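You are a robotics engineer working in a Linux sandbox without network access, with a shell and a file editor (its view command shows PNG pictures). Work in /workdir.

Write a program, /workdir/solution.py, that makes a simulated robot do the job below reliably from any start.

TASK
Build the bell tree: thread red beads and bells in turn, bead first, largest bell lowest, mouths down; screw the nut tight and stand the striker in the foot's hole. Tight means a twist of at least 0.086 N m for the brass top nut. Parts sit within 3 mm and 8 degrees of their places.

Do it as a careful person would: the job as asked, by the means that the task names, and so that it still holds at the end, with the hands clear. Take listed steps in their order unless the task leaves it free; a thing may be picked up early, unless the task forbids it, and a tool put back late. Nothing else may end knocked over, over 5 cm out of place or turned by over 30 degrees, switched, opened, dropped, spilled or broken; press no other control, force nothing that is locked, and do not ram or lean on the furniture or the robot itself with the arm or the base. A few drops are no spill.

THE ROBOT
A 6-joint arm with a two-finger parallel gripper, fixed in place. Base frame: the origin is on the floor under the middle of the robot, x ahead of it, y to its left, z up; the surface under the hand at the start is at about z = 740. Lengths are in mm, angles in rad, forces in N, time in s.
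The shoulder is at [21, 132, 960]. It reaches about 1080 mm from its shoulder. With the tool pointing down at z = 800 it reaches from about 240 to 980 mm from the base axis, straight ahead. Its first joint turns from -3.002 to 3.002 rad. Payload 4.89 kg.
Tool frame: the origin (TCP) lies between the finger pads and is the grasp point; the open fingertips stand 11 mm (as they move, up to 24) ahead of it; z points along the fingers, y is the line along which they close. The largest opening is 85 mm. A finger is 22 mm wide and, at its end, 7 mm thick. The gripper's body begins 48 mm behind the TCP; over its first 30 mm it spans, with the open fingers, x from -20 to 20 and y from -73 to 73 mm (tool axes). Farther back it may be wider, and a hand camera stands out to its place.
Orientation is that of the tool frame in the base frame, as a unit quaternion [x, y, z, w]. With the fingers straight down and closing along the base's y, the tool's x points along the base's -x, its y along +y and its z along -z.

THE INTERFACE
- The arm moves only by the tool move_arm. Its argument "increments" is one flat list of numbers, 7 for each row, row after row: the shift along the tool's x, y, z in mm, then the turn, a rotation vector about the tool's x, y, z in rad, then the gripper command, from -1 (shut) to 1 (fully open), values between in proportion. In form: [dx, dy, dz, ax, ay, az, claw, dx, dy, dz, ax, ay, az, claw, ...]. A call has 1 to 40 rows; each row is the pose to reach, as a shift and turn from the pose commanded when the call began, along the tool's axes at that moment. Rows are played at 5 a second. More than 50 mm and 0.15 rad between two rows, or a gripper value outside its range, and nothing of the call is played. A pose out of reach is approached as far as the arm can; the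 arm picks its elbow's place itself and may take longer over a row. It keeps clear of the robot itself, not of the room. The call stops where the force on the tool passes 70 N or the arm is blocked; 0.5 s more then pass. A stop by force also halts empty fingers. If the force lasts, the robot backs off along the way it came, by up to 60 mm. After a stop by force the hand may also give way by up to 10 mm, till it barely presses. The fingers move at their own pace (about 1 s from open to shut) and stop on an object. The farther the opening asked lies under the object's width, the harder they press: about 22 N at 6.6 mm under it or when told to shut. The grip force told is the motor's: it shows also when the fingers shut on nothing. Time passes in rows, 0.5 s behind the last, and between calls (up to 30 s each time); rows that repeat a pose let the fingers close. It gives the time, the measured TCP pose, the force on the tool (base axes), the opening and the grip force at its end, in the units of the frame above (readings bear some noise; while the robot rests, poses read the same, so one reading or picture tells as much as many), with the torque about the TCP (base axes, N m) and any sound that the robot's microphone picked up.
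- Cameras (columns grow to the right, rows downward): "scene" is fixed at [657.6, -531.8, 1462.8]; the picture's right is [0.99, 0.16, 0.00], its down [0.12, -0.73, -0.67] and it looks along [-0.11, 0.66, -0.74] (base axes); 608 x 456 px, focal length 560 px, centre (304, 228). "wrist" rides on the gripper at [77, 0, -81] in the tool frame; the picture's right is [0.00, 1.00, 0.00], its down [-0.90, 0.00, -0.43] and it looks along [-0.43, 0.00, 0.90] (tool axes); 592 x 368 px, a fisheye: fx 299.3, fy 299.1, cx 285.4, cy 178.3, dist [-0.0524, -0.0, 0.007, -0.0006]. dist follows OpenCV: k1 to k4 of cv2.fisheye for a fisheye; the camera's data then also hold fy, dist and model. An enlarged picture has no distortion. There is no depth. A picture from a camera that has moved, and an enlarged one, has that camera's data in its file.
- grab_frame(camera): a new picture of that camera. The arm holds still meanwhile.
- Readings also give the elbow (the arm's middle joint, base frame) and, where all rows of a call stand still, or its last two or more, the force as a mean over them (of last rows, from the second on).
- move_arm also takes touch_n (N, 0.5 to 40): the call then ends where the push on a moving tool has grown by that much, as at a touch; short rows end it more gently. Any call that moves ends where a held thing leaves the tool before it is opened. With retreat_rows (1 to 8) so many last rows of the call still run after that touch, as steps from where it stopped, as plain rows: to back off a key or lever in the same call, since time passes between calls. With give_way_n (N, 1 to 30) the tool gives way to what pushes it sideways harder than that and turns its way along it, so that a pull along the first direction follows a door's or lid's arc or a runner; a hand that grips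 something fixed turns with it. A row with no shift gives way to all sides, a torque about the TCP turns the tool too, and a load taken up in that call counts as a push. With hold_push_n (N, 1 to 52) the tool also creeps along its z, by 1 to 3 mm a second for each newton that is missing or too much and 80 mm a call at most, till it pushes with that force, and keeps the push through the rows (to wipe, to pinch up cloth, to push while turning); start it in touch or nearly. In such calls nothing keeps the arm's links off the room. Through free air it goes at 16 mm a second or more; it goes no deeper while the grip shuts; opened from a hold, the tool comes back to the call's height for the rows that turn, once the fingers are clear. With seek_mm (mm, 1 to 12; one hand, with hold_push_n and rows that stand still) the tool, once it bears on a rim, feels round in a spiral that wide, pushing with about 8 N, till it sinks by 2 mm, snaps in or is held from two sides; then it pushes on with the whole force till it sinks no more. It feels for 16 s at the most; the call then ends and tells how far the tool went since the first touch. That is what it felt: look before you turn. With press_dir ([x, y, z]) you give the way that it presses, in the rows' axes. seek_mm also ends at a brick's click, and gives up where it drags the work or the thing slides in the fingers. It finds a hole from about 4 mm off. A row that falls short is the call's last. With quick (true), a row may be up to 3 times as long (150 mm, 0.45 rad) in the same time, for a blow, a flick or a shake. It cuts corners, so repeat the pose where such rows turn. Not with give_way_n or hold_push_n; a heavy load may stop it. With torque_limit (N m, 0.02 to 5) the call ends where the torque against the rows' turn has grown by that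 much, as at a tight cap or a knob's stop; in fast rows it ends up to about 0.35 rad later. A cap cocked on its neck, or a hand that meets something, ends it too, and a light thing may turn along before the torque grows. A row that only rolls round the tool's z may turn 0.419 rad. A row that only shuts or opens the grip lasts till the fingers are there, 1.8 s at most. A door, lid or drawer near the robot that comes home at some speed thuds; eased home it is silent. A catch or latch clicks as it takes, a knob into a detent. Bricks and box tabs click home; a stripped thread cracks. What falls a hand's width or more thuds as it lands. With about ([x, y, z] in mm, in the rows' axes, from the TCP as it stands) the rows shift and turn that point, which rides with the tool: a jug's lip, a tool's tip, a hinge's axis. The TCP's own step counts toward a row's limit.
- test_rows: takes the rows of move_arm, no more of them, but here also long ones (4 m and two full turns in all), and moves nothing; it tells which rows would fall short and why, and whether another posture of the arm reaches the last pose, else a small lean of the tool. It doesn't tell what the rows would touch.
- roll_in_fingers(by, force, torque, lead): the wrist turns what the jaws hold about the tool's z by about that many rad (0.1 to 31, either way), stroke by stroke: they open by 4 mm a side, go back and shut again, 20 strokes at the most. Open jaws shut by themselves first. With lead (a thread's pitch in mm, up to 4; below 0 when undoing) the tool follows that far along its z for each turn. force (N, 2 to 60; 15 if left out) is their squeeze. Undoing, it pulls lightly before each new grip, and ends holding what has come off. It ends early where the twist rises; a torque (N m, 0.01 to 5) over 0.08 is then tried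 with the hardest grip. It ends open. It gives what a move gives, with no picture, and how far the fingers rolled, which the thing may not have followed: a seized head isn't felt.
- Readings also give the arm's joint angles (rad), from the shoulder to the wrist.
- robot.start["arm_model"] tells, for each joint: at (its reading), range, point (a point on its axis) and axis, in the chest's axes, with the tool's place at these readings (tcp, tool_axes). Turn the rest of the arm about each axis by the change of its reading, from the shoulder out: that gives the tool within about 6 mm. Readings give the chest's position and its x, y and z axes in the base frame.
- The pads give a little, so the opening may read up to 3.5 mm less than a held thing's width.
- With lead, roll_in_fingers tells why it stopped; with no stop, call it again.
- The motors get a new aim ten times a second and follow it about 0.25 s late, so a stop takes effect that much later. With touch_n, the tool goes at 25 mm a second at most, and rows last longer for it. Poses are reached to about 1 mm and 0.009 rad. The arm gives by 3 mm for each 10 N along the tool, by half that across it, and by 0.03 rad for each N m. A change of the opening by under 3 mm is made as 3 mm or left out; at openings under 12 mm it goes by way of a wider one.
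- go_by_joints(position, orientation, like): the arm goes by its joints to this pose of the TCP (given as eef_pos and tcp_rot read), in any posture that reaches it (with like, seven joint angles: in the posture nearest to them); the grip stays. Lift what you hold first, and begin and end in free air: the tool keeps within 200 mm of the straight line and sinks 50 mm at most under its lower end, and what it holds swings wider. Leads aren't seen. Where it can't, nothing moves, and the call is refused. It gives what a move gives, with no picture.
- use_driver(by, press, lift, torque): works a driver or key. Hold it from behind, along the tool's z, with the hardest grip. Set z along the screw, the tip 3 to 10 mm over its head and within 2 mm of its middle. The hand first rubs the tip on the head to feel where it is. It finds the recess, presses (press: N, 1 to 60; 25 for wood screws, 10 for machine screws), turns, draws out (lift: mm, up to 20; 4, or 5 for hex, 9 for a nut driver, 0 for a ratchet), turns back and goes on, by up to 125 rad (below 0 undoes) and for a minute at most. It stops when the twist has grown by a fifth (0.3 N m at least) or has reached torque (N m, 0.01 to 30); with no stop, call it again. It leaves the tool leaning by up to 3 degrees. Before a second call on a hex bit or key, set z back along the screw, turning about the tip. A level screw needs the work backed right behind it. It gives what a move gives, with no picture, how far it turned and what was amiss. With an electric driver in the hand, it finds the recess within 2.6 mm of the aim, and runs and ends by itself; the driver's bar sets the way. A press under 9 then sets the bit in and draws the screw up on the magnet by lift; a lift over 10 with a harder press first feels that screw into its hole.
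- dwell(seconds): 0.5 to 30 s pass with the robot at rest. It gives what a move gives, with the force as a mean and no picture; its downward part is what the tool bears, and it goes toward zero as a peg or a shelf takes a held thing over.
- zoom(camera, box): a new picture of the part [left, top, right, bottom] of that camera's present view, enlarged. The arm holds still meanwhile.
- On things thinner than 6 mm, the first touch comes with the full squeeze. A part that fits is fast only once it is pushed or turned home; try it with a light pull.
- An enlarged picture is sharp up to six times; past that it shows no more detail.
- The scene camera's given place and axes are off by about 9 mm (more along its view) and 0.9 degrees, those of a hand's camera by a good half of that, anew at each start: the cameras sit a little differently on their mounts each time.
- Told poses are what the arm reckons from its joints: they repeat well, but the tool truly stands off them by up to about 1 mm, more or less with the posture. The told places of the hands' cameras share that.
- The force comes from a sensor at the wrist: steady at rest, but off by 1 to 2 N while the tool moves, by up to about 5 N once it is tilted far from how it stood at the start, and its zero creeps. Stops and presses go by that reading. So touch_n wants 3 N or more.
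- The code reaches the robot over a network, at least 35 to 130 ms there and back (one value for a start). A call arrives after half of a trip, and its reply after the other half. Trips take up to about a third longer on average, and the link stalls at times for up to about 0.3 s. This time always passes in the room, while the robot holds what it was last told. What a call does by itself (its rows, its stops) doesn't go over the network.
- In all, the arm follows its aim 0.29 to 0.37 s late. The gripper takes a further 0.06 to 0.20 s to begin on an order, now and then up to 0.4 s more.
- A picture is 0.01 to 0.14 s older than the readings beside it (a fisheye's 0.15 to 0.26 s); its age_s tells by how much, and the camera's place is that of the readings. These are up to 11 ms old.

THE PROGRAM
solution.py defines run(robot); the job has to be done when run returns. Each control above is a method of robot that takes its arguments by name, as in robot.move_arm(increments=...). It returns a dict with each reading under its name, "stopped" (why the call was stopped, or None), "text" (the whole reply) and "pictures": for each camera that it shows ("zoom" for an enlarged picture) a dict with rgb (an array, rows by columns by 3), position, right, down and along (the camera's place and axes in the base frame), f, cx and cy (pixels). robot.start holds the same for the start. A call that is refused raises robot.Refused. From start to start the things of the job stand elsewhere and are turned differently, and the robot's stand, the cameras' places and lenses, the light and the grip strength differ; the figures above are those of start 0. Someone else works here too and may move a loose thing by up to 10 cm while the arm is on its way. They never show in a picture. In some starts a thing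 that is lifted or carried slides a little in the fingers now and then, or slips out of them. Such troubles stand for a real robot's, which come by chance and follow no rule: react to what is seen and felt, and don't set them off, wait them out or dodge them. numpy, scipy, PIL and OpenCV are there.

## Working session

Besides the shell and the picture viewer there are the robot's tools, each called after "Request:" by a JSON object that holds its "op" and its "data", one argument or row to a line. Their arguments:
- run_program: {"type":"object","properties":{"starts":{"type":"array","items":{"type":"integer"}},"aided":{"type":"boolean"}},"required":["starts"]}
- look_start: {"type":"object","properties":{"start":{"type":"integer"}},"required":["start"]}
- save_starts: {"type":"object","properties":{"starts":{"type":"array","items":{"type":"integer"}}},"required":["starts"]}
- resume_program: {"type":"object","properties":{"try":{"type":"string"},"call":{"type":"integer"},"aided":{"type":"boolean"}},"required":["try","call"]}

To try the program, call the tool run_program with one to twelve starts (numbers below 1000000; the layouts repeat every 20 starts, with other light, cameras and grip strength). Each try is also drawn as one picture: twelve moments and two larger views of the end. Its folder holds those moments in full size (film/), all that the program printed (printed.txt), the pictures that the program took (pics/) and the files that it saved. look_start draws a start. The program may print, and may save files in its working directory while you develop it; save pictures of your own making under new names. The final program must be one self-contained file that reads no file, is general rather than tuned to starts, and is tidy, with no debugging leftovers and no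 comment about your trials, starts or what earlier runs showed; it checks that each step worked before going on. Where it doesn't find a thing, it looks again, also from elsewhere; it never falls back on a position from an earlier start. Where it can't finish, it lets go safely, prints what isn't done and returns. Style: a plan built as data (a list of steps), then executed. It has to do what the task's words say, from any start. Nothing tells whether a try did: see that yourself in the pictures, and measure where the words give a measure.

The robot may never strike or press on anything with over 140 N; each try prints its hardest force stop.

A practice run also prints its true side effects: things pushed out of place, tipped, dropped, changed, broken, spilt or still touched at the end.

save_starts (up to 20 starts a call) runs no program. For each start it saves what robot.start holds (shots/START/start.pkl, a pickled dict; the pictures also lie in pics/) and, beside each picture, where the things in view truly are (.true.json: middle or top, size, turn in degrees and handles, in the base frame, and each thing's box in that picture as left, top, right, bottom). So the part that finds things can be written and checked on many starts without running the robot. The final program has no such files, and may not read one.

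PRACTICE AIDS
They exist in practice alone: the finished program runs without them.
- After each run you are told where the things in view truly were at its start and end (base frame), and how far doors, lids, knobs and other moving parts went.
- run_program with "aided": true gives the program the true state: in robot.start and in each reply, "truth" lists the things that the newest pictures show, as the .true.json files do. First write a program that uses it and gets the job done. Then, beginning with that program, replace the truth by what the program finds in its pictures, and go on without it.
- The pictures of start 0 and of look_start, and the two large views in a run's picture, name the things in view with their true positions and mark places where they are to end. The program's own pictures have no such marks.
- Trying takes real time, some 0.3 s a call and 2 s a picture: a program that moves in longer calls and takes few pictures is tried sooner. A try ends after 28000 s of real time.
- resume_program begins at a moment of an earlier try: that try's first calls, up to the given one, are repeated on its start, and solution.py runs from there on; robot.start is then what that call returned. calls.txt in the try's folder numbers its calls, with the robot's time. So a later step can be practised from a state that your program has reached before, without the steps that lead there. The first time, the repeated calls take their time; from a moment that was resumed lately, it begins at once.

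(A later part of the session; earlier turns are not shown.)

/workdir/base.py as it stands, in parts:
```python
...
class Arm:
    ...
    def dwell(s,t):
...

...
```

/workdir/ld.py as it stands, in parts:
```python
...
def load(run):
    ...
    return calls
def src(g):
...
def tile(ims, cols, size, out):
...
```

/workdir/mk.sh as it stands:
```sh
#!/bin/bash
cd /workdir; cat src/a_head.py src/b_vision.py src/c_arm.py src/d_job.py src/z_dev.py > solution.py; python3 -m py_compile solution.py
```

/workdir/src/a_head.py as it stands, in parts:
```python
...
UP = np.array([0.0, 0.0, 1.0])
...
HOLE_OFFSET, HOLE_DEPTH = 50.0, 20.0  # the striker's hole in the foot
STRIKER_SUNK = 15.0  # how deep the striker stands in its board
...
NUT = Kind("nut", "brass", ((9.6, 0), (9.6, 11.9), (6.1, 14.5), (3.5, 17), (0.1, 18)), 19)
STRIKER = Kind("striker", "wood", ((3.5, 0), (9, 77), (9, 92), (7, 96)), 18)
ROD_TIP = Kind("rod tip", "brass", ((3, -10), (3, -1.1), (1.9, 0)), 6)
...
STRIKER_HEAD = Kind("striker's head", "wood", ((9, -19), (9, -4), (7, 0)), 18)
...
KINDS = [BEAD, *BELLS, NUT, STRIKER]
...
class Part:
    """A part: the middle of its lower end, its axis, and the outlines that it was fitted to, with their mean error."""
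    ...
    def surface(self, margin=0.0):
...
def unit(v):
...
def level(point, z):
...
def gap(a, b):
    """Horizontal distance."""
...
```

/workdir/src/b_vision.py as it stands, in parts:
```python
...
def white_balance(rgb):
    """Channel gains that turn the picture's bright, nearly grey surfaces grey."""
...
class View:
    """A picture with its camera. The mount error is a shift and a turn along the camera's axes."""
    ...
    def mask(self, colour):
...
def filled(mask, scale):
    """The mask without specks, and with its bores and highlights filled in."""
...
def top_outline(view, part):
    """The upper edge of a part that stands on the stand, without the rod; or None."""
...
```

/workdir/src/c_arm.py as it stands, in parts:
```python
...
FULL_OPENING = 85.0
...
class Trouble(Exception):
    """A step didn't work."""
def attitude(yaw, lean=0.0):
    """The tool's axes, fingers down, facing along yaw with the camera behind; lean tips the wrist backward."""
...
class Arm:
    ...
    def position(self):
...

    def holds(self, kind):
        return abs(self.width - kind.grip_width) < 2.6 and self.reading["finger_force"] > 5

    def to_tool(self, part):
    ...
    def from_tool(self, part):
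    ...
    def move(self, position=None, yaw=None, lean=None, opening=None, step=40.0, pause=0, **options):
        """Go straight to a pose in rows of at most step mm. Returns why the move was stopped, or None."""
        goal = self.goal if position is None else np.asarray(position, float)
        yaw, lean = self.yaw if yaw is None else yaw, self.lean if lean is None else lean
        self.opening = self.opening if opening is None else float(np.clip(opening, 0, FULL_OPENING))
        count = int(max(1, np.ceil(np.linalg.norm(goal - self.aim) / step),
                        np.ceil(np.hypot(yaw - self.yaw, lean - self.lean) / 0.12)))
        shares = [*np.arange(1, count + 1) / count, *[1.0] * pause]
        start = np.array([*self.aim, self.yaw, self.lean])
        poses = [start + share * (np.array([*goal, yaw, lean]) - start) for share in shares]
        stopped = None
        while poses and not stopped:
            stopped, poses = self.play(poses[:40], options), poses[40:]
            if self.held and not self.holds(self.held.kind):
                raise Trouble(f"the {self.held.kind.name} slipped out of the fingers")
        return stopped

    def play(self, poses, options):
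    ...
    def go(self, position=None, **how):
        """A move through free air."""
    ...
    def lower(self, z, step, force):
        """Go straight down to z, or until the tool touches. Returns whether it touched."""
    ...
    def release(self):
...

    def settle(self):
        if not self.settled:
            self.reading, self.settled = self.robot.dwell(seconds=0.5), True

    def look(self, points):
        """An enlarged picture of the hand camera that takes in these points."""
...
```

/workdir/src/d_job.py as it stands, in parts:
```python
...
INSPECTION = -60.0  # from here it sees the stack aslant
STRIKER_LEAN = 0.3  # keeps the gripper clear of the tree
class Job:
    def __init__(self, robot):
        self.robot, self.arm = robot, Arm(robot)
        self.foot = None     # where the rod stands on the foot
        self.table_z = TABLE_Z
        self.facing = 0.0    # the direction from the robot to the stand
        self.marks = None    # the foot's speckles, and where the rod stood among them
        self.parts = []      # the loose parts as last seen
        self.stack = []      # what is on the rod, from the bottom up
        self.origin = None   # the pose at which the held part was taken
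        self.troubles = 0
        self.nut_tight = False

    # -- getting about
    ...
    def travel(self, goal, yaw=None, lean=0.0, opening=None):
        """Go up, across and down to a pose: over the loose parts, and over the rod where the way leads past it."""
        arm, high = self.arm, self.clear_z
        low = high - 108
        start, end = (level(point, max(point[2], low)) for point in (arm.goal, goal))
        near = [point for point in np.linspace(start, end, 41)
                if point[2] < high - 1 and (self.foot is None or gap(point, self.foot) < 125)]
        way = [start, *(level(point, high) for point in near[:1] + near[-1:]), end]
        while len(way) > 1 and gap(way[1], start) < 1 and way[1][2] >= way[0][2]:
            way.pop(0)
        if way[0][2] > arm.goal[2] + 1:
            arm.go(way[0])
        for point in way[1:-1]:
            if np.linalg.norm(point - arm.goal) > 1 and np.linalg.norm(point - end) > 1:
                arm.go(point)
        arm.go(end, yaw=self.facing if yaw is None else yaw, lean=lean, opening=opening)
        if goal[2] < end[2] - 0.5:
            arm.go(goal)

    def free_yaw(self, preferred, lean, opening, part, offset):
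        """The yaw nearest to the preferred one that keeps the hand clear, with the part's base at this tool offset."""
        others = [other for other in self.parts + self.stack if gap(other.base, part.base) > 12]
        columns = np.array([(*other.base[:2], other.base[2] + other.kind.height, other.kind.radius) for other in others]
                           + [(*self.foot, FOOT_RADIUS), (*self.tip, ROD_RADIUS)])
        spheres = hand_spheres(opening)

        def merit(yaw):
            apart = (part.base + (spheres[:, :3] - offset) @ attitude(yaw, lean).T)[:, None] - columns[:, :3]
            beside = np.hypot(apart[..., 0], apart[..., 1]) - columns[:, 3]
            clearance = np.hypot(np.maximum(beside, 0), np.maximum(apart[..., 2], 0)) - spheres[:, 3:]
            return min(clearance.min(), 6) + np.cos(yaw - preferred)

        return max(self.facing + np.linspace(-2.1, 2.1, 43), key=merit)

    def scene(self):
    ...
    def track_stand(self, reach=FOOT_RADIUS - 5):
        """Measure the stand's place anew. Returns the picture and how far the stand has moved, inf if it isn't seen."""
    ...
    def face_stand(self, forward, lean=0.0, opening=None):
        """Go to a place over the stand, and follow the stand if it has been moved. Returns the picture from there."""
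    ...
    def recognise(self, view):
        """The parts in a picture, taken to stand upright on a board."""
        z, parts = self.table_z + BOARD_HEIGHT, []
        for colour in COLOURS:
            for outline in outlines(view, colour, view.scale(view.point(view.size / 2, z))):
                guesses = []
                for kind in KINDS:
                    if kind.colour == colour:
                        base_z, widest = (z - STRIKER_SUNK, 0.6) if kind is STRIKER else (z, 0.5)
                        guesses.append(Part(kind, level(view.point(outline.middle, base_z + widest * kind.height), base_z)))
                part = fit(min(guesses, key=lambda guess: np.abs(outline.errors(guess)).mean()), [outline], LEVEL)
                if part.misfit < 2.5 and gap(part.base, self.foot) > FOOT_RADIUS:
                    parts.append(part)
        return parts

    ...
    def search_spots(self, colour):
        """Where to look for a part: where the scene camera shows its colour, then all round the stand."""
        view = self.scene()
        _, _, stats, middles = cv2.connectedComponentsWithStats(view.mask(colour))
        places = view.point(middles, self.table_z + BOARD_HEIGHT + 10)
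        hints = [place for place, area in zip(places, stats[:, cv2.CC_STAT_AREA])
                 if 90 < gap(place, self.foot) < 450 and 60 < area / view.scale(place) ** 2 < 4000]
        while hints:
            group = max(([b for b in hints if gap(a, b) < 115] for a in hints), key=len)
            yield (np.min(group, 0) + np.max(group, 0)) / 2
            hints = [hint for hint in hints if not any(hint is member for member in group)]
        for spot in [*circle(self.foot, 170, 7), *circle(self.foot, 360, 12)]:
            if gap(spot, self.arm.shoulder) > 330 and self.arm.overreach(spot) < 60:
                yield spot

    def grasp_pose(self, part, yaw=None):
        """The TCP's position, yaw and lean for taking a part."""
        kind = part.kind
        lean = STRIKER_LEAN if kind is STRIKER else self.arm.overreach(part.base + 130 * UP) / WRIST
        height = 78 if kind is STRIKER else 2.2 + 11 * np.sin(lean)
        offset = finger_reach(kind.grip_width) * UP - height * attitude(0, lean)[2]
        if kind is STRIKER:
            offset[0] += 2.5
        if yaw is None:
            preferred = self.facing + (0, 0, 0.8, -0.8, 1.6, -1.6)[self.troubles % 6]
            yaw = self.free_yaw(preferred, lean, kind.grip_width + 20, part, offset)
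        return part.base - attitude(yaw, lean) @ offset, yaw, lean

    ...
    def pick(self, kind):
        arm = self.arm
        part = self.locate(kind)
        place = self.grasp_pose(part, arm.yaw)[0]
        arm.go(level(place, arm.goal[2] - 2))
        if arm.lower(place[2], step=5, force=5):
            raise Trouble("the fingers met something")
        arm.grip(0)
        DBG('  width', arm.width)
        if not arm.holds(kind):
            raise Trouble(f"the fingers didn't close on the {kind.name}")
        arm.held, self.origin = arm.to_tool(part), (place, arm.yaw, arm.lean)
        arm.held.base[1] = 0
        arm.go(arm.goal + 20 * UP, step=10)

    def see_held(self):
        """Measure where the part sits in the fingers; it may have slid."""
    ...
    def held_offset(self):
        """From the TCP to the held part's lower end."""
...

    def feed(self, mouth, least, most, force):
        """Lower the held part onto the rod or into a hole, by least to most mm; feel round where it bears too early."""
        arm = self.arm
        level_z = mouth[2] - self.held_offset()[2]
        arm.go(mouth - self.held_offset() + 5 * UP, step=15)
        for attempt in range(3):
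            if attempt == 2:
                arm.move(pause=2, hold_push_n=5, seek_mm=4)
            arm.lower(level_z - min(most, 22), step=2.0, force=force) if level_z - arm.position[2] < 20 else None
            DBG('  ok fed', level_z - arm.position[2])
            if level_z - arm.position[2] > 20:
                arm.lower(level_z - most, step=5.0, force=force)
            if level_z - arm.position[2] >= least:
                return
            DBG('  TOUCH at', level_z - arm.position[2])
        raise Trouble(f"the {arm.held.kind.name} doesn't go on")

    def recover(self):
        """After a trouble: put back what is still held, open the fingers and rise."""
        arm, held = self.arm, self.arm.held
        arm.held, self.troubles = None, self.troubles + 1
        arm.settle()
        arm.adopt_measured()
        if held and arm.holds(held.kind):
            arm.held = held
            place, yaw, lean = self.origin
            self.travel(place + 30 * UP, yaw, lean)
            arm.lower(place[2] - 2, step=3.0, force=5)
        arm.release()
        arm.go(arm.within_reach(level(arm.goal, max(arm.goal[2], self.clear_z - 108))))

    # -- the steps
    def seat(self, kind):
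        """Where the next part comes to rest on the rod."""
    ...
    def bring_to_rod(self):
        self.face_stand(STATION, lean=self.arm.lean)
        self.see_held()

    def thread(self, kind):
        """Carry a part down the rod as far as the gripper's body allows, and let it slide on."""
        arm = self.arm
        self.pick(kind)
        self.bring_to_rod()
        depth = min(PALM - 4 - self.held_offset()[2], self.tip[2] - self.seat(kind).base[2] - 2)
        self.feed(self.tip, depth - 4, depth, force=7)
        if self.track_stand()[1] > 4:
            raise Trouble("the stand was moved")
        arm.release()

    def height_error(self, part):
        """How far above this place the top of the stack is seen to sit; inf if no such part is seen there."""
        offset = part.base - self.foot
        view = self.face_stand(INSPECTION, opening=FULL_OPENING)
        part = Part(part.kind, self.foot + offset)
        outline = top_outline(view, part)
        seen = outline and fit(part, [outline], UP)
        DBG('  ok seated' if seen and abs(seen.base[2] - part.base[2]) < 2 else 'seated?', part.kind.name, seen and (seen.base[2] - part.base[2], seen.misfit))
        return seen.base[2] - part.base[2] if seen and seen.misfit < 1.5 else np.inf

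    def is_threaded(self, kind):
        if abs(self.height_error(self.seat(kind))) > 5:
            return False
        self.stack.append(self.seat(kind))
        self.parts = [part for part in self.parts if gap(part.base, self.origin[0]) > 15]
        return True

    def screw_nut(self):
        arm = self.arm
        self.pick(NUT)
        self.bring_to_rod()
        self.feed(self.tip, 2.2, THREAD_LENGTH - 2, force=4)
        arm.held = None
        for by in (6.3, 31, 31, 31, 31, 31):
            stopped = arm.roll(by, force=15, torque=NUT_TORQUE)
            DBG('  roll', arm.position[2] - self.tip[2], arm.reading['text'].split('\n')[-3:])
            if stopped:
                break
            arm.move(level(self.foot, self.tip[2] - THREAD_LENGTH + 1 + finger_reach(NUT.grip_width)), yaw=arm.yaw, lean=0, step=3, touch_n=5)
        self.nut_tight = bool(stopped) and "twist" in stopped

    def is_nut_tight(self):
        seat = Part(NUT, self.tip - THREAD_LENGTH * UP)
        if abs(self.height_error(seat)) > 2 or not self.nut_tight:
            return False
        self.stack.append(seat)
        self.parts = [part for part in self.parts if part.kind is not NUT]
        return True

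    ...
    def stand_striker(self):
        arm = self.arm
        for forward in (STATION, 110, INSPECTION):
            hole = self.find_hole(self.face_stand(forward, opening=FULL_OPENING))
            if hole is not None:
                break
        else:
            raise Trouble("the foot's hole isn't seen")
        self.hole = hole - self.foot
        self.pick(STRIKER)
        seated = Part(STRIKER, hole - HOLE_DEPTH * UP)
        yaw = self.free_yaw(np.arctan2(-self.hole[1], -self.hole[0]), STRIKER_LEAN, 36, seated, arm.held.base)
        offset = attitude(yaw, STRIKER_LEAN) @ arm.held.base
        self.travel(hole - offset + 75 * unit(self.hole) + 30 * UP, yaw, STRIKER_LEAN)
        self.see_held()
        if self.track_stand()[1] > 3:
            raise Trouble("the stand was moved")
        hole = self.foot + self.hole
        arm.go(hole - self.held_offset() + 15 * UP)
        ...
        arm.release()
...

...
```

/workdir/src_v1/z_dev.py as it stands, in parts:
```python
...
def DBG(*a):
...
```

```bash
cd /workdir && python3 - <<'EOF'
d=open('src/d_job.py').read()
def rep(a,b):
    global d
    assert d.count(a)==1,(d.count(a),a)
    d=d.replace(a,b)
old=d[d.index("        way = [start, *("):d.index("    def free_yaw")]
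rep(old,'''        way = [start, end]
        if near:
            way[1:1] = [level(point, high) for point, stop in ((near[0], start), (near[-1], end)) if stop[2] < high - 1]
        while len(way) > 2 and gap(way[1], start) < 1:
            way.pop(0)
        if way[0][2] > arm.goal[2] + 1:
            arm.go(way[0])
        for point in way[1:]:
            arm.go(point, yaw=self.facing if yaw is None else yaw, lean=lean, opening=opening)
        if goal[2] < end[2] - 0.5:
            arm.go(goal)

''')
rep('''        if kind is STRIKER:
            offset[0] += 2.5
''','')
rep('''        arm.go(level(place, arm.goal[2] - 2))
        if arm.lower(place[2], step=5, force=5):''','''        if arm.move(place, step=5, touch_n=5):''')
rep("        if not arm.holds(kind):","        if not arm.holds(kind, slack=2.6):")
old=d[d.index("    def feed("):d.index("    def recover")]
rep(old,'''    def depth_in(self, mouth):
        """How far the held part's lower end is below a point."""
        return mouth[2] - self.arm.position[2] - self.held_offset()[2]

    def feed(self, mouth, least, most, step=2.5, force=7):
        """Lower the held part onto the rod or into a hole, by least to most mm; feel round where it bears too early."""
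        for attempt in range(3):
            if attempt == 2:
                self.arm.move(pause=2, hold_push_n=5, seek_mm=4)
            self.arm.lower(mouth[2] - self.held_offset()[2] - most, step, force)
            DBG('  ok fed' if self.depth_in(mouth) >= least else '  TOUCH at', self.depth_in(mouth))
            if self.depth_in(mouth) >= least:
                return
        raise Trouble(f"the {self.arm.held.kind.name} doesn't go into its place")

''')
rep('''            arm.lower(place[2] - 2, step=3.0, force=5)
''','''            arm.lower(place[2] - 2, step=3.0, force=5)
        elif held and gap(arm.position, self.origin[0]) > 30:
            self.survey_first = arm.position
''')
rep('''        view = self.scene()
        _, _, stats''','''        if self.survey_first is not None:
            yield self.survey_first
        view = self.scene()
        _, _, stats''')
rep('''        self.troubles = 0
        self.nut_tight = False
''','''        self.survey_first = None  # where a part was last lost on the way
        self.hole = None     # from the rod to the striker's hole
        self.troubles = 0
        self.nut_tight = False
''')
rep('''        self.see_held()

    def thread''','''        self.see_held()
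        self.arm.go(self.tip - self.held_offset() + 6 * UP, step=15)

    def thread''')
rep("self.feed(self.tip, depth - 4, depth, force=7)","self.feed(self.tip, depth - 4, depth)")
rep("THREAD_LENGTH - 2, force=4)","THREAD_LENGTH - 2, step=1.0, force=4)")
old=d[d.index("        offset = attitude(yaw, STRIKER_LEAN) @ arm.held.base"):d.index("        arm.release()\n        arm.go(arm.goal - 50")]
rep(old,'''        beside = hole - attitude(yaw, STRIKER_LEAN) @ arm.held.base + 80 * unit(self.hole) + 30 * UP
        self.travel(beside, yaw, STRIKER_LEAN)
        for attempt in range(3):
            self.see_held()
            if self.track_stand()[1] > 3:
                raise Trouble("the stand was moved")
            hole = self.foot + self.hole
            arm.go(hole - self.held_offset() + 20 * UP)
            if not arm.lower(hole[2] - self.held_offset()[2] - 6, step=2.5, force=5) or self.depth_in(hole) > 1 or attempt == 2:
                break
            # It bears on the foot, which shows how far it has slid in the fingers.
            DBG('striker bears', self.depth_in(hole))
            arm.held = arm.to_tool(Part(STRIKER, level(arm.from_tool(arm.held).base, hole[2])))
            arm.go(level(arm.goal, beside[2]))
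            arm.go(beside)
        self.feed(hole, HOLE_DEPTH - 4, HOLE_DEPTH + 12, step=2.0, force=6)
''')
rep('''        view = self.face_stand(INSPECTION, opening=FULL_OPENING)
        seated = Part(STRIKER, self.foot + self.hole - HOLE_DEPTH * UP)
        head = Part(STRIKER_HEAD, seated.base + STRIKER.height * UP)
        view = self.arm.look(head.surface(20))
        outline = top_outline(view, head)
''','''        if self.hole is None:
            return False
        self.face_stand(INSPECTION, opening=FULL_OPENING)
        head = Part(STRIKER_HEAD, self.foot + self.hole + (STRIKER.height - HOLE_DEPTH) * UP)
        outline = top_outline(self.arm.look(head.surface(20)), head)
''')
open('src/d_job.py','w').write(d)
d=open('src/c_arm.py').read()
rep('''    def holds(self, kind):
        return abs(self.width - kind.grip_width) < 2.6 and''','''    def holds(self, kind, slack=6.0):
        return abs(self.width - kind.grip_width) < slack and''')
open('src/c_arm.py','w').write(d)
EOF
./mk.sh
```

```text
(no output)
```

Request:
{"op": "run_program", "data": {
  "starts": [6,7],
  "aided": true
}}

```text
start 6: the program ran to its end; ended at 782 s after 535 calls; force stops 0; side effects: none; picture: runs/011_start6/film.png
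truly, at the start (base frame, mm): bell tree stand middle [704.0, 58.0, 838.0], turned -85.0 degrees; red spacer bead middle [691.0, -79.0, 768.0], turned -89.0 degrees; largest chime bell middle [720.0, 300.0, 768.0], turned -85.0 degrees; red spacer bead middle [692.0, -144.0, 768.0], turned -89.0 degrees; large chime bell middle [815.0, 217.0, 768.0], turned -85.0 degrees; red spacer bead middle [693.0, -209.0, 768.0], turned -89.0 degrees; broad chime bell middle [640.0, 202.0, 768.0], turned -85.0 degrees; red spacer bead middle [626.0, -80.0, 768.0], turned -89.0 degrees; narrow chime bell middle [807.0, 307.0, 768.0], turned -85.0 degrees; red spacer bead middle [627.0, -145.0, 768.0], turned -89.0 degrees; little chime bell middle [632.0, 292.0, 768.0], turned -85.0 degrees; red spacer bead middle [628.0, -210.0, 768.0], turned -89.0 degrees; smallest chime bell middle [727.0, 210.0, 768.0], turned -85.0 degrees; wooden striker middle [761.0, -188.0, 791.0], turned -89.0 degrees; brass top nut middle [759.0, -98.0, 767.0], turned -89.0 degrees; bead board middle [692.0, -144.0, 752.0], turned -89.0 degrees
truly, at the end (base frame, mm): bell tree stand middle [704.0, 58.0, 838.0], turned -85.0 degrees; largest chime bell middle [705.0, 58.0, 783.0], turned -86.0 degrees; large chime bell middle [704.0, 59.0, 810.0], turned -88.0 degrees; broad chime bell middle [705.0, 58.0, 837.0], turned -86.0 degrees; narrow chime bell middle [705.0, 58.0, 864.0], turned -87.0 degrees; little chime bell middle [705.0, 58.0, 891.0], turned -88.0 degrees; smallest chime bell middle [704.0, 58.0, 917.0], turned -89.0 degrees; wooden striker middle [761.0, -186.0, 791.0], turned -89.0 degrees; brass top nut middle [704.0, 58.0, 936.0], turned -134.0 degrees; bead board middle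 [692.0, -143.0, 752.0], turned -89.0 degrees; large keepsake box lid middle [1035.0, -590.0, 942.0], turned to 102.0 degrees (shut 0.0, open 102.0); folded teal t-shirt middle [875.0, -558.0, 774.0], turned -90.0 degrees; large keepsake box middle [878.0, -590.0, 782.0], turned -90.0 degrees
truly, parts that move: large keepsake box lid turns from 0 (shut) to 102 (open) degrees: 102 at the start, 102 to 102 on the way, 102 at the end
While trying to thread the bead: the bead slipped out of the fingers.
While trying to thread the narrow bell: the narrow bell slipped out of the fingers.
While trying to stand the striker in the foot's hole: no striker is found.
Not done: stand the striker in the foot's hole.

start 7: the program ran to its end; ended at 717 s after 484 calls; force stops 0; side effects: none; picture: runs/011_start7/film.png
truly, at the start (base frame, mm): bell tree stand middle [615.0, -39.0, 838.0], turned -79.0 degrees; red spacer bead middle [607.0, -183.0, 768.0], turned -95.0 degrees; largest chime bell middle [601.0, 201.0, 768.0], turned -93.0 degrees; red spacer bead middle [601.0, -247.0, 768.0], turned -95.0 degrees; large chime bell middle [684.0, 107.0, 768.0], turned -93.0 degrees; red spacer bead middle [594.0, -312.0, 768.0], turned -95.0 degrees; broad chime bell middle [508.0, 116.0, 768.0], turned -93.0 degrees; red spacer bead middle [542.0, -177.0, 768.0], turned -95.0 degrees; narrow chime bell middle [688.0, 197.0, 768.0], turned -93.0 degrees; red spacer bead middle [536.0, -241.0, 768.0], turned -95.0 degrees; little chime bell middle [513.0, 206.0, 768.0], turned -93.0 degrees; red spacer bead middle [530.0, -306.0, 768.0], turned -95.0 degrees; smallest chime bell middle [596.0, 111.0, 768.0], turned -93.0 degrees; wooden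 striker middle [664.0, -299.0, 791.0], turned -95.0 degrees; brass top nut middle [673.0, -209.0, 767.0], turned -95.0 degrees; bell board middle [598.0, 156.0, 749.0], turned -93.0 degrees
truly, at the end (base frame, mm): bell tree stand middle [615.0, -39.0, 838.0], turned -79.0 degrees; largest chime bell middle [615.0, -39.0, 783.0], turned -93.0 degrees; large chime bell middle [615.0, -39.0, 810.0], turned -94.0 degrees; broad chime bell middle [615.0, -39.0, 837.0], turned -94.0 degrees; narrow chime bell middle [615.0, -39.0, 864.0], turned -94.0 degrees; little chime bell middle [615.0, -39.0, 891.0], turned -95.0 degrees; wooden striker middle [664.0, -298.0, 791.0], turned -96.0 degrees; bead board middle [601.0, -247.0, 752.0], turned -96.0 degrees
While trying to stand the striker in the foot's hole: no striker is found.
Not done: stand the striker in the foot's hole.
```

```bash
cd /workdir; python3 an.py 011_start{6,7} | cut -c1-200 | head -120; grep -h 'ok seated' runs/011_start6/dbg.txt | sed 's/np.float64//' | cut -c1-70
```

```text
##### 011_start6
===== find and measure the stand
#38 move_ 49.0 [704.0, 62.9, 960.5] F [0.0, -0.1, 1.5] Mz 0.02 w 0.0 20.0 {'touch_n': 3.0} !! stopped in row 12: touch
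calib [5.0706, 1.4009, -11.8249, 0.0107, -0.003, -0.0001] 0.2 rise 11.78 foot [704.42  59.25 765.78]
===== thread the bead
TROUBLE the bead slipped out of the fingers
   #64 SLID red spacer bead [ 0.3   0.06 26.  ] -> [ 0.16  0.11 23.9 ] tilt 0
seated? bead None
   #85 SLID red spacer bead [ 0.16  0.11 23.9 ] -> [ 0.19  0.18 26.2 ] tilt 1
===== thread the broad bell
seated? broad bell (np.float64(2.4609392565372445), 0.5709706268252683)
===== thread the narrow bell
#286 move_ 346.1 [807.7, 308.0, 877.9] F [-0.2, 0.6, -0.2] Mz 0.02 w 19.9 1.0  !! stopped in row 2: the held thing left the tool
TROUBLE the narrow bell slipped out of the fingers
seated? narrow bell (np.float64(-24.167776478746305), 1.699875402928736)
===== thread the smallest bell
   #424 SLID smallest chime bell [-0.11  0.09 25.3 ] -> [-0.08 -0.31 27.4 ] tilt 0
seated? smallest bell (np.float64(2.9012770746613796), 0.4466120940152254)
===== screw the nut tight
#456 move_ 545.1 [704.7, 58.2, 959.8] F [1.5, 0.1, 0.1] Mz 0.03 w 18.7 28.1 {'touch_n': 4} !! stopped in row 12: touch
===== stand the striker in the foot's hole
not it striker [ 761.29 -185.46  742.78] 1.55
not it striker [ 760.95 -185.46  742.78] 1.65
   #530 TRUE new folded teal t-shirt [ 880. -558.  754.] tilt 0
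TROUBLE no striker is found
##### 011_start7
===== find and measure the stand
#38 move_ 50.0 [615.1, -34.4, 960.3] F [0.5, 0.5, 0.7] Mz 0.03 w 0.0 33.0 {'touch_n': 3.0} !! stopped in row 23: touch
calib [1.2108, -3.3409, -5.0786, 0.0108, -0.0037, -0.0087] 0.27 rise 2.37 foot [614.7  -37.72 765.58]
===== thread the broad bell
seated? broad bell (np.float64(2.013967326603165), 0.5472670815396836)
===== thread the smallest bell
seated? smallest bell (np.float64(2.7384731229237786), 0.4726084435552311)
===== screw the nut tight
#405 move_ 482.9 [615.6, -38.8, 959.0] F [-0.9, 0.2, -0.2] Mz 0.02 w 18.8 45.2 {'touch_n': 4} !! stopped in row 11: touch
===== stand the striker in the foot's hole
not it striker [ 664.19 -297.54  742.58] 1.57
not it striker [ 664.07 -297.19  742.58] 1.56
TROUBLE no striker is found
  ok seated bead ((-1.142314925750611), 0.3389511044215257)
  ok seated largest bell ((1.711792807590541), 0.5735191143689975)
  ok seated bead ((-1.247692076805265), 0.4082713015859085)
  ok seated large bell ((0.8745638778210605), 0.543694640135742)
  ok seated bead ((0.6114964609732851), 0.23982284146415186)
  ok seated bead ((0.6680657947132431), 0.21145496709765457)
  ok seated narrow bell ((1.734409885404034), 0.4722150166427898)
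  ok seated bead ((0.35784212250700875), 0.18841583495004402)
  ok seated little bell ((1.5840731380437774), 0.43105083373674397)
  ok seated bead ((0.9768875362037761), 0.15430401222081466)
  ok seated nut ((0.8406922603703606), 0.11928785023916684)
```

```bash
cd /workdir && sed -n '/#60 /,/#70 /p;/#282 /,/#292 /p' runs/011_start6/dbg.txt | cut -c1-150; python3 - <<'EOF'
from ld import *
src(globals())
ims=[]
for run in ('011_start6','011_start7'):
    c=load(run)
    g=white_balance(c[0][2]['pictures']['wrist']['rgb'])
    L=open(f'runs/{run}/dbg.txt').read().split('\n')
    k=[i for i,l in enumerate(L) if l.startswith('not it')][0]
    ns=[int(l.split()[0][1:]) for l in L[:k] if l.startswith('      #') and 'zoom' in l][-5:]
    for i in ns:
        p=c[i][2]['pictures']['zoom']; v=View(p,g); im=p['rgb'].copy()
        for col,cc in (('wood',(0,255,255)),('brass',(255,0,255))):
            cv2.drawContours(im,cv2.findContours(filled(v.mask(col),3),cv2.RETR_EXTERNAL,cv2.CHAIN_APPROX_NONE)[0],-1,cc,1)
        ims.append(im)
tile(ims,5,330,'m.png')
EOF
```

```text
      #60 move_ 70.8 [695.5, -63.6, 985.1] F [-0.2, 0.6, -0.4] Mz 0.02 w 17.2 0.1  
    TRUE new red spacer bead [695. -64. 968.] tilt 0
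TROUBLE the bead slipped out of the fingers
      #61 grab_frame
      #62 grab_frame
      #63 dwell 72.0 [695.6, -63.8, 985.1] F [-0.1, 0.7, -0.6] Mz 0.02 w 17.2 28.2 {'seconds': 0.5} 
    TRUE held red spacer bead [ 0.59 -0.15 24.1 ] tilt 0
      #64 move_ 72.9 [695.2, -65.1, 984.9] F [0.1, 0.7, -0.5] Mz 0.01 w 17.2 28.1  
    TRUE held red spacer bead [ 0.16  0.11 23.9 ] tilt 0
      #65 move_ 74.2 [690.7, -77.8, 876.8] F [0.7, 0.4, 0.4] Mz 0.03 w 17.2 27.3  
    TRUE held red spacer bead [ 0.8  -0.14 23.8 ] tilt 0
      #66 move_ 75.3 [691.3, -78.5, 814.6] F [0.0, 0.3, 1.3] Mz 0.04 w 17.2 27.7  
    TRUE held red spacer bead [ 0.32  0.52 23.6 ] tilt 0
      #67 move_ 78.3 [691.2, -78.4, 782.3] F [0.1, 0.4, 1.8] Mz 0.01 w 17.2 27.1 {'touch_n': 5} 
    TRUE held red spacer bead [ 0.2   0.41 23.3 ] tilt 0
      #68 move_ 80.0 [691.2, -78.3, 781.3] F [-0.1, 0.6, 0.8] Mz 0.02 w 33.1 0.0  
      #69 move_ 81.3 [691.0, -78.1, 876.4] F [-0.2, 0.2, -0.2] Mz 0.01 w 33.1 0.1  
      #70 move_ 82.7 [684.7, -60.9, 984.3] F [-0.1, 0.3, -0.3] Mz 0.0 w 85.0 0.0  
      #282 zoom
  look narrow bell [807.37 307.96 757.78] 0.14
      #283 move_ 341.8 [807.8, 308.0, 782.6] F [0.2, 0.6, 1.0] Mz 0.03 w 61.2 0.1 {'touch_n': 5} 
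      #284 move_ 343.8 [807.7, 308.0, 782.8] F [0.4, 0.4, 1.0] Mz 0.04 w 41.0 27.2  
    TRUE held narrow chime bell [ 0.76  0.03 24.8 ] tilt 0
  width 41.0
      #285 move_ 344.9 [807.5, 307.8, 802.1] F [0.6, 0.1, -0.2] Mz 0.01 w 41.0 27.9  
    TRUE held narrow chime bell [ 0.51  0.21 25.1 ] tilt 0
      #286 move_ 346.1 [807.7, 308.0, 877.9] F [-0.2, 0.6, -0.2] Mz 0.02 w 19.9 1.0  !! stopped in row 2: the held thing left the tool; the commanded 
TROUBLE the narrow bell slipped out of the fingers
      #287 grab_frame
      #288 grab_frame
      #289 dwell 347.3 [807.8, 308.0, 877.9] F [-0.3, 0.9, -0.1] Mz 0.01 w 0.0 21.1 {'seconds': 0.5} 
      #290 move_ 348.7 [807.8, 308.0, 878.0] F [-0.1, 0.8, -0.2] Mz 0.01 w 16.0 0.0  
      #291 move_ 349.6 [807.8, 308.0, 878.0] F [-0.4, 0.6, -0.3] Mz 0.02 w 16.0 0.1  
      #292 move_ 351.3 [725.8, 181.0, 983.9] F [-0.1, 0.8, 0.6] Mz 0.0 w 85.0 0.0  
```

View /workdir/m.png

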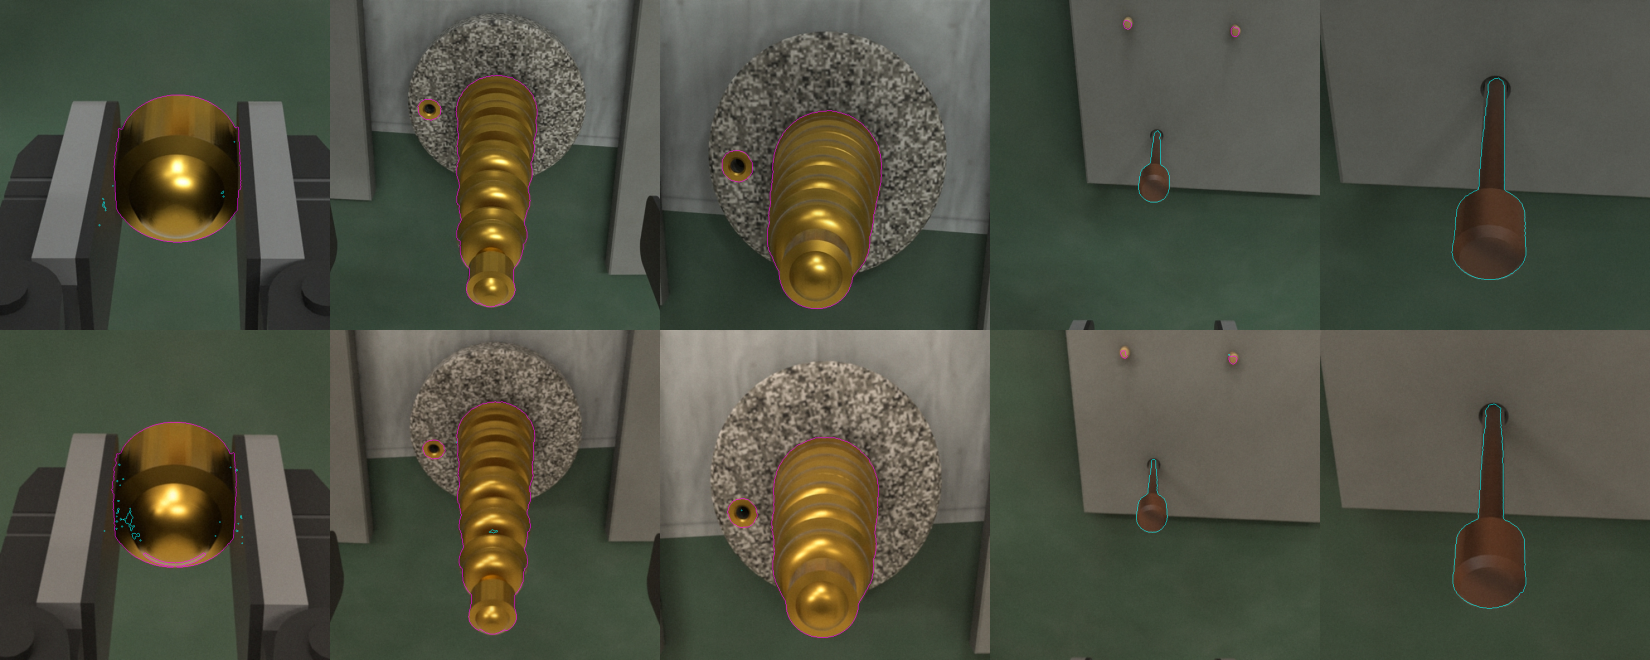

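```bash
cd /workdir && python3 - <<'EOF'
def edit(f,*pairs):
    d=open(f).read()
    for a,b in pairs:
        assert d.count(a)==1,(d.count(a),a)
        d=d.replace(a,b)
    open(f,'w').write(d)
open('ed.py','w').write('''def edit(f,*pairs):
    d=open(f).read()
    for a,b in pairs:
        assert d.count(a)==1,(d.count(a),a)
        d=d.replace(a,b)
    open(f,'w').write(d)
def between(f,a,b):
    d=open(f).read(); i=d.index(a); return d[i:d.index(b,i)]
''')
edit('src/a_head.py',('((3.5, 0), (9, 77), (9, 92), (7, 96)), 18)','((3.5, 0), (9, 62), (9, 77), (7, 81)), 18)  # as much as stands out of its board'))
edit('src/d_job.py',
('''                guesses = []
                for kind in KINDS:
                    if kind.colour == colour:
                        base_z, widest = (z - STRIKER_SUNK, 0.6) if kind is STRIKER else (z, 0.5)
                        guesses.append(Part(kind, level(view.point(outline.middle, base_z + widest * kind.height), base_z)))
''','''                guesses = [Part(kind, level(view.point(outline.middle, z + kind.height / 2), z))
                           for kind in KINDS if kind.colour == colour]
'''),
("height = 78 if kind is STRIKER","height = 63 if kind is STRIKER"),
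('''        arm.held, self.origin = arm.to_tool(part), (place, arm.yaw, arm.lean)
        arm.held.base[1] = 0
''','''        arm.held, self.origin = arm.to_tool(part), (place, arm.yaw, arm.lean)
        arm.held.base[1] = 0
        if kind is STRIKER:
            arm.held.base -= STRIKER_SUNK * arm.held.axis
'''),
("self.hole + (STRIKER.height - HOLE_DEPTH) * UP","self.hole + (STRIKER.height + STRIKER_SUNK - HOLE_DEPTH) * UP"),
("(self.seat(kind))) > 5:","(self.seat(kind))) > 7:"),
("(seat)) > 2 or","(seat)) > 2.5 or"),
("abs(seen.base[2] - part.base[2]) < 2 else","abs(seen.base[2] - part.base[2]) < 3.5 else"),
)
edit('src/c_arm.py',
('''            if self.held and not self.holds(self.held.kind):
                raise Trouble(f"the {self.held.kind.name} slipped out of the fingers")
        return stopped
''','''            self.check_hold()
        return stopped

    def check_hold(self):
        if self.held and not self.holds(self.held.kind):
            DBG('grip doubtful', self.width, self.reading["finger_force"])
            self.settle()
            if not self.holds(self.held.kind):
                raise Trouble(f"the {self.held.kind.name} slipped out of the fingers")
'''),
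('''    def settle(self):
        if not self.settled:
            self.reading, self.settled = self.robot.dwell(seconds=0.5), True
''','''    def settle(self):
        if not self.settled:
            self.reading, self.settled = self.robot.dwell(seconds=0.5), True
'''))
EOF
./mk.sh
```

```text
(no output)
```

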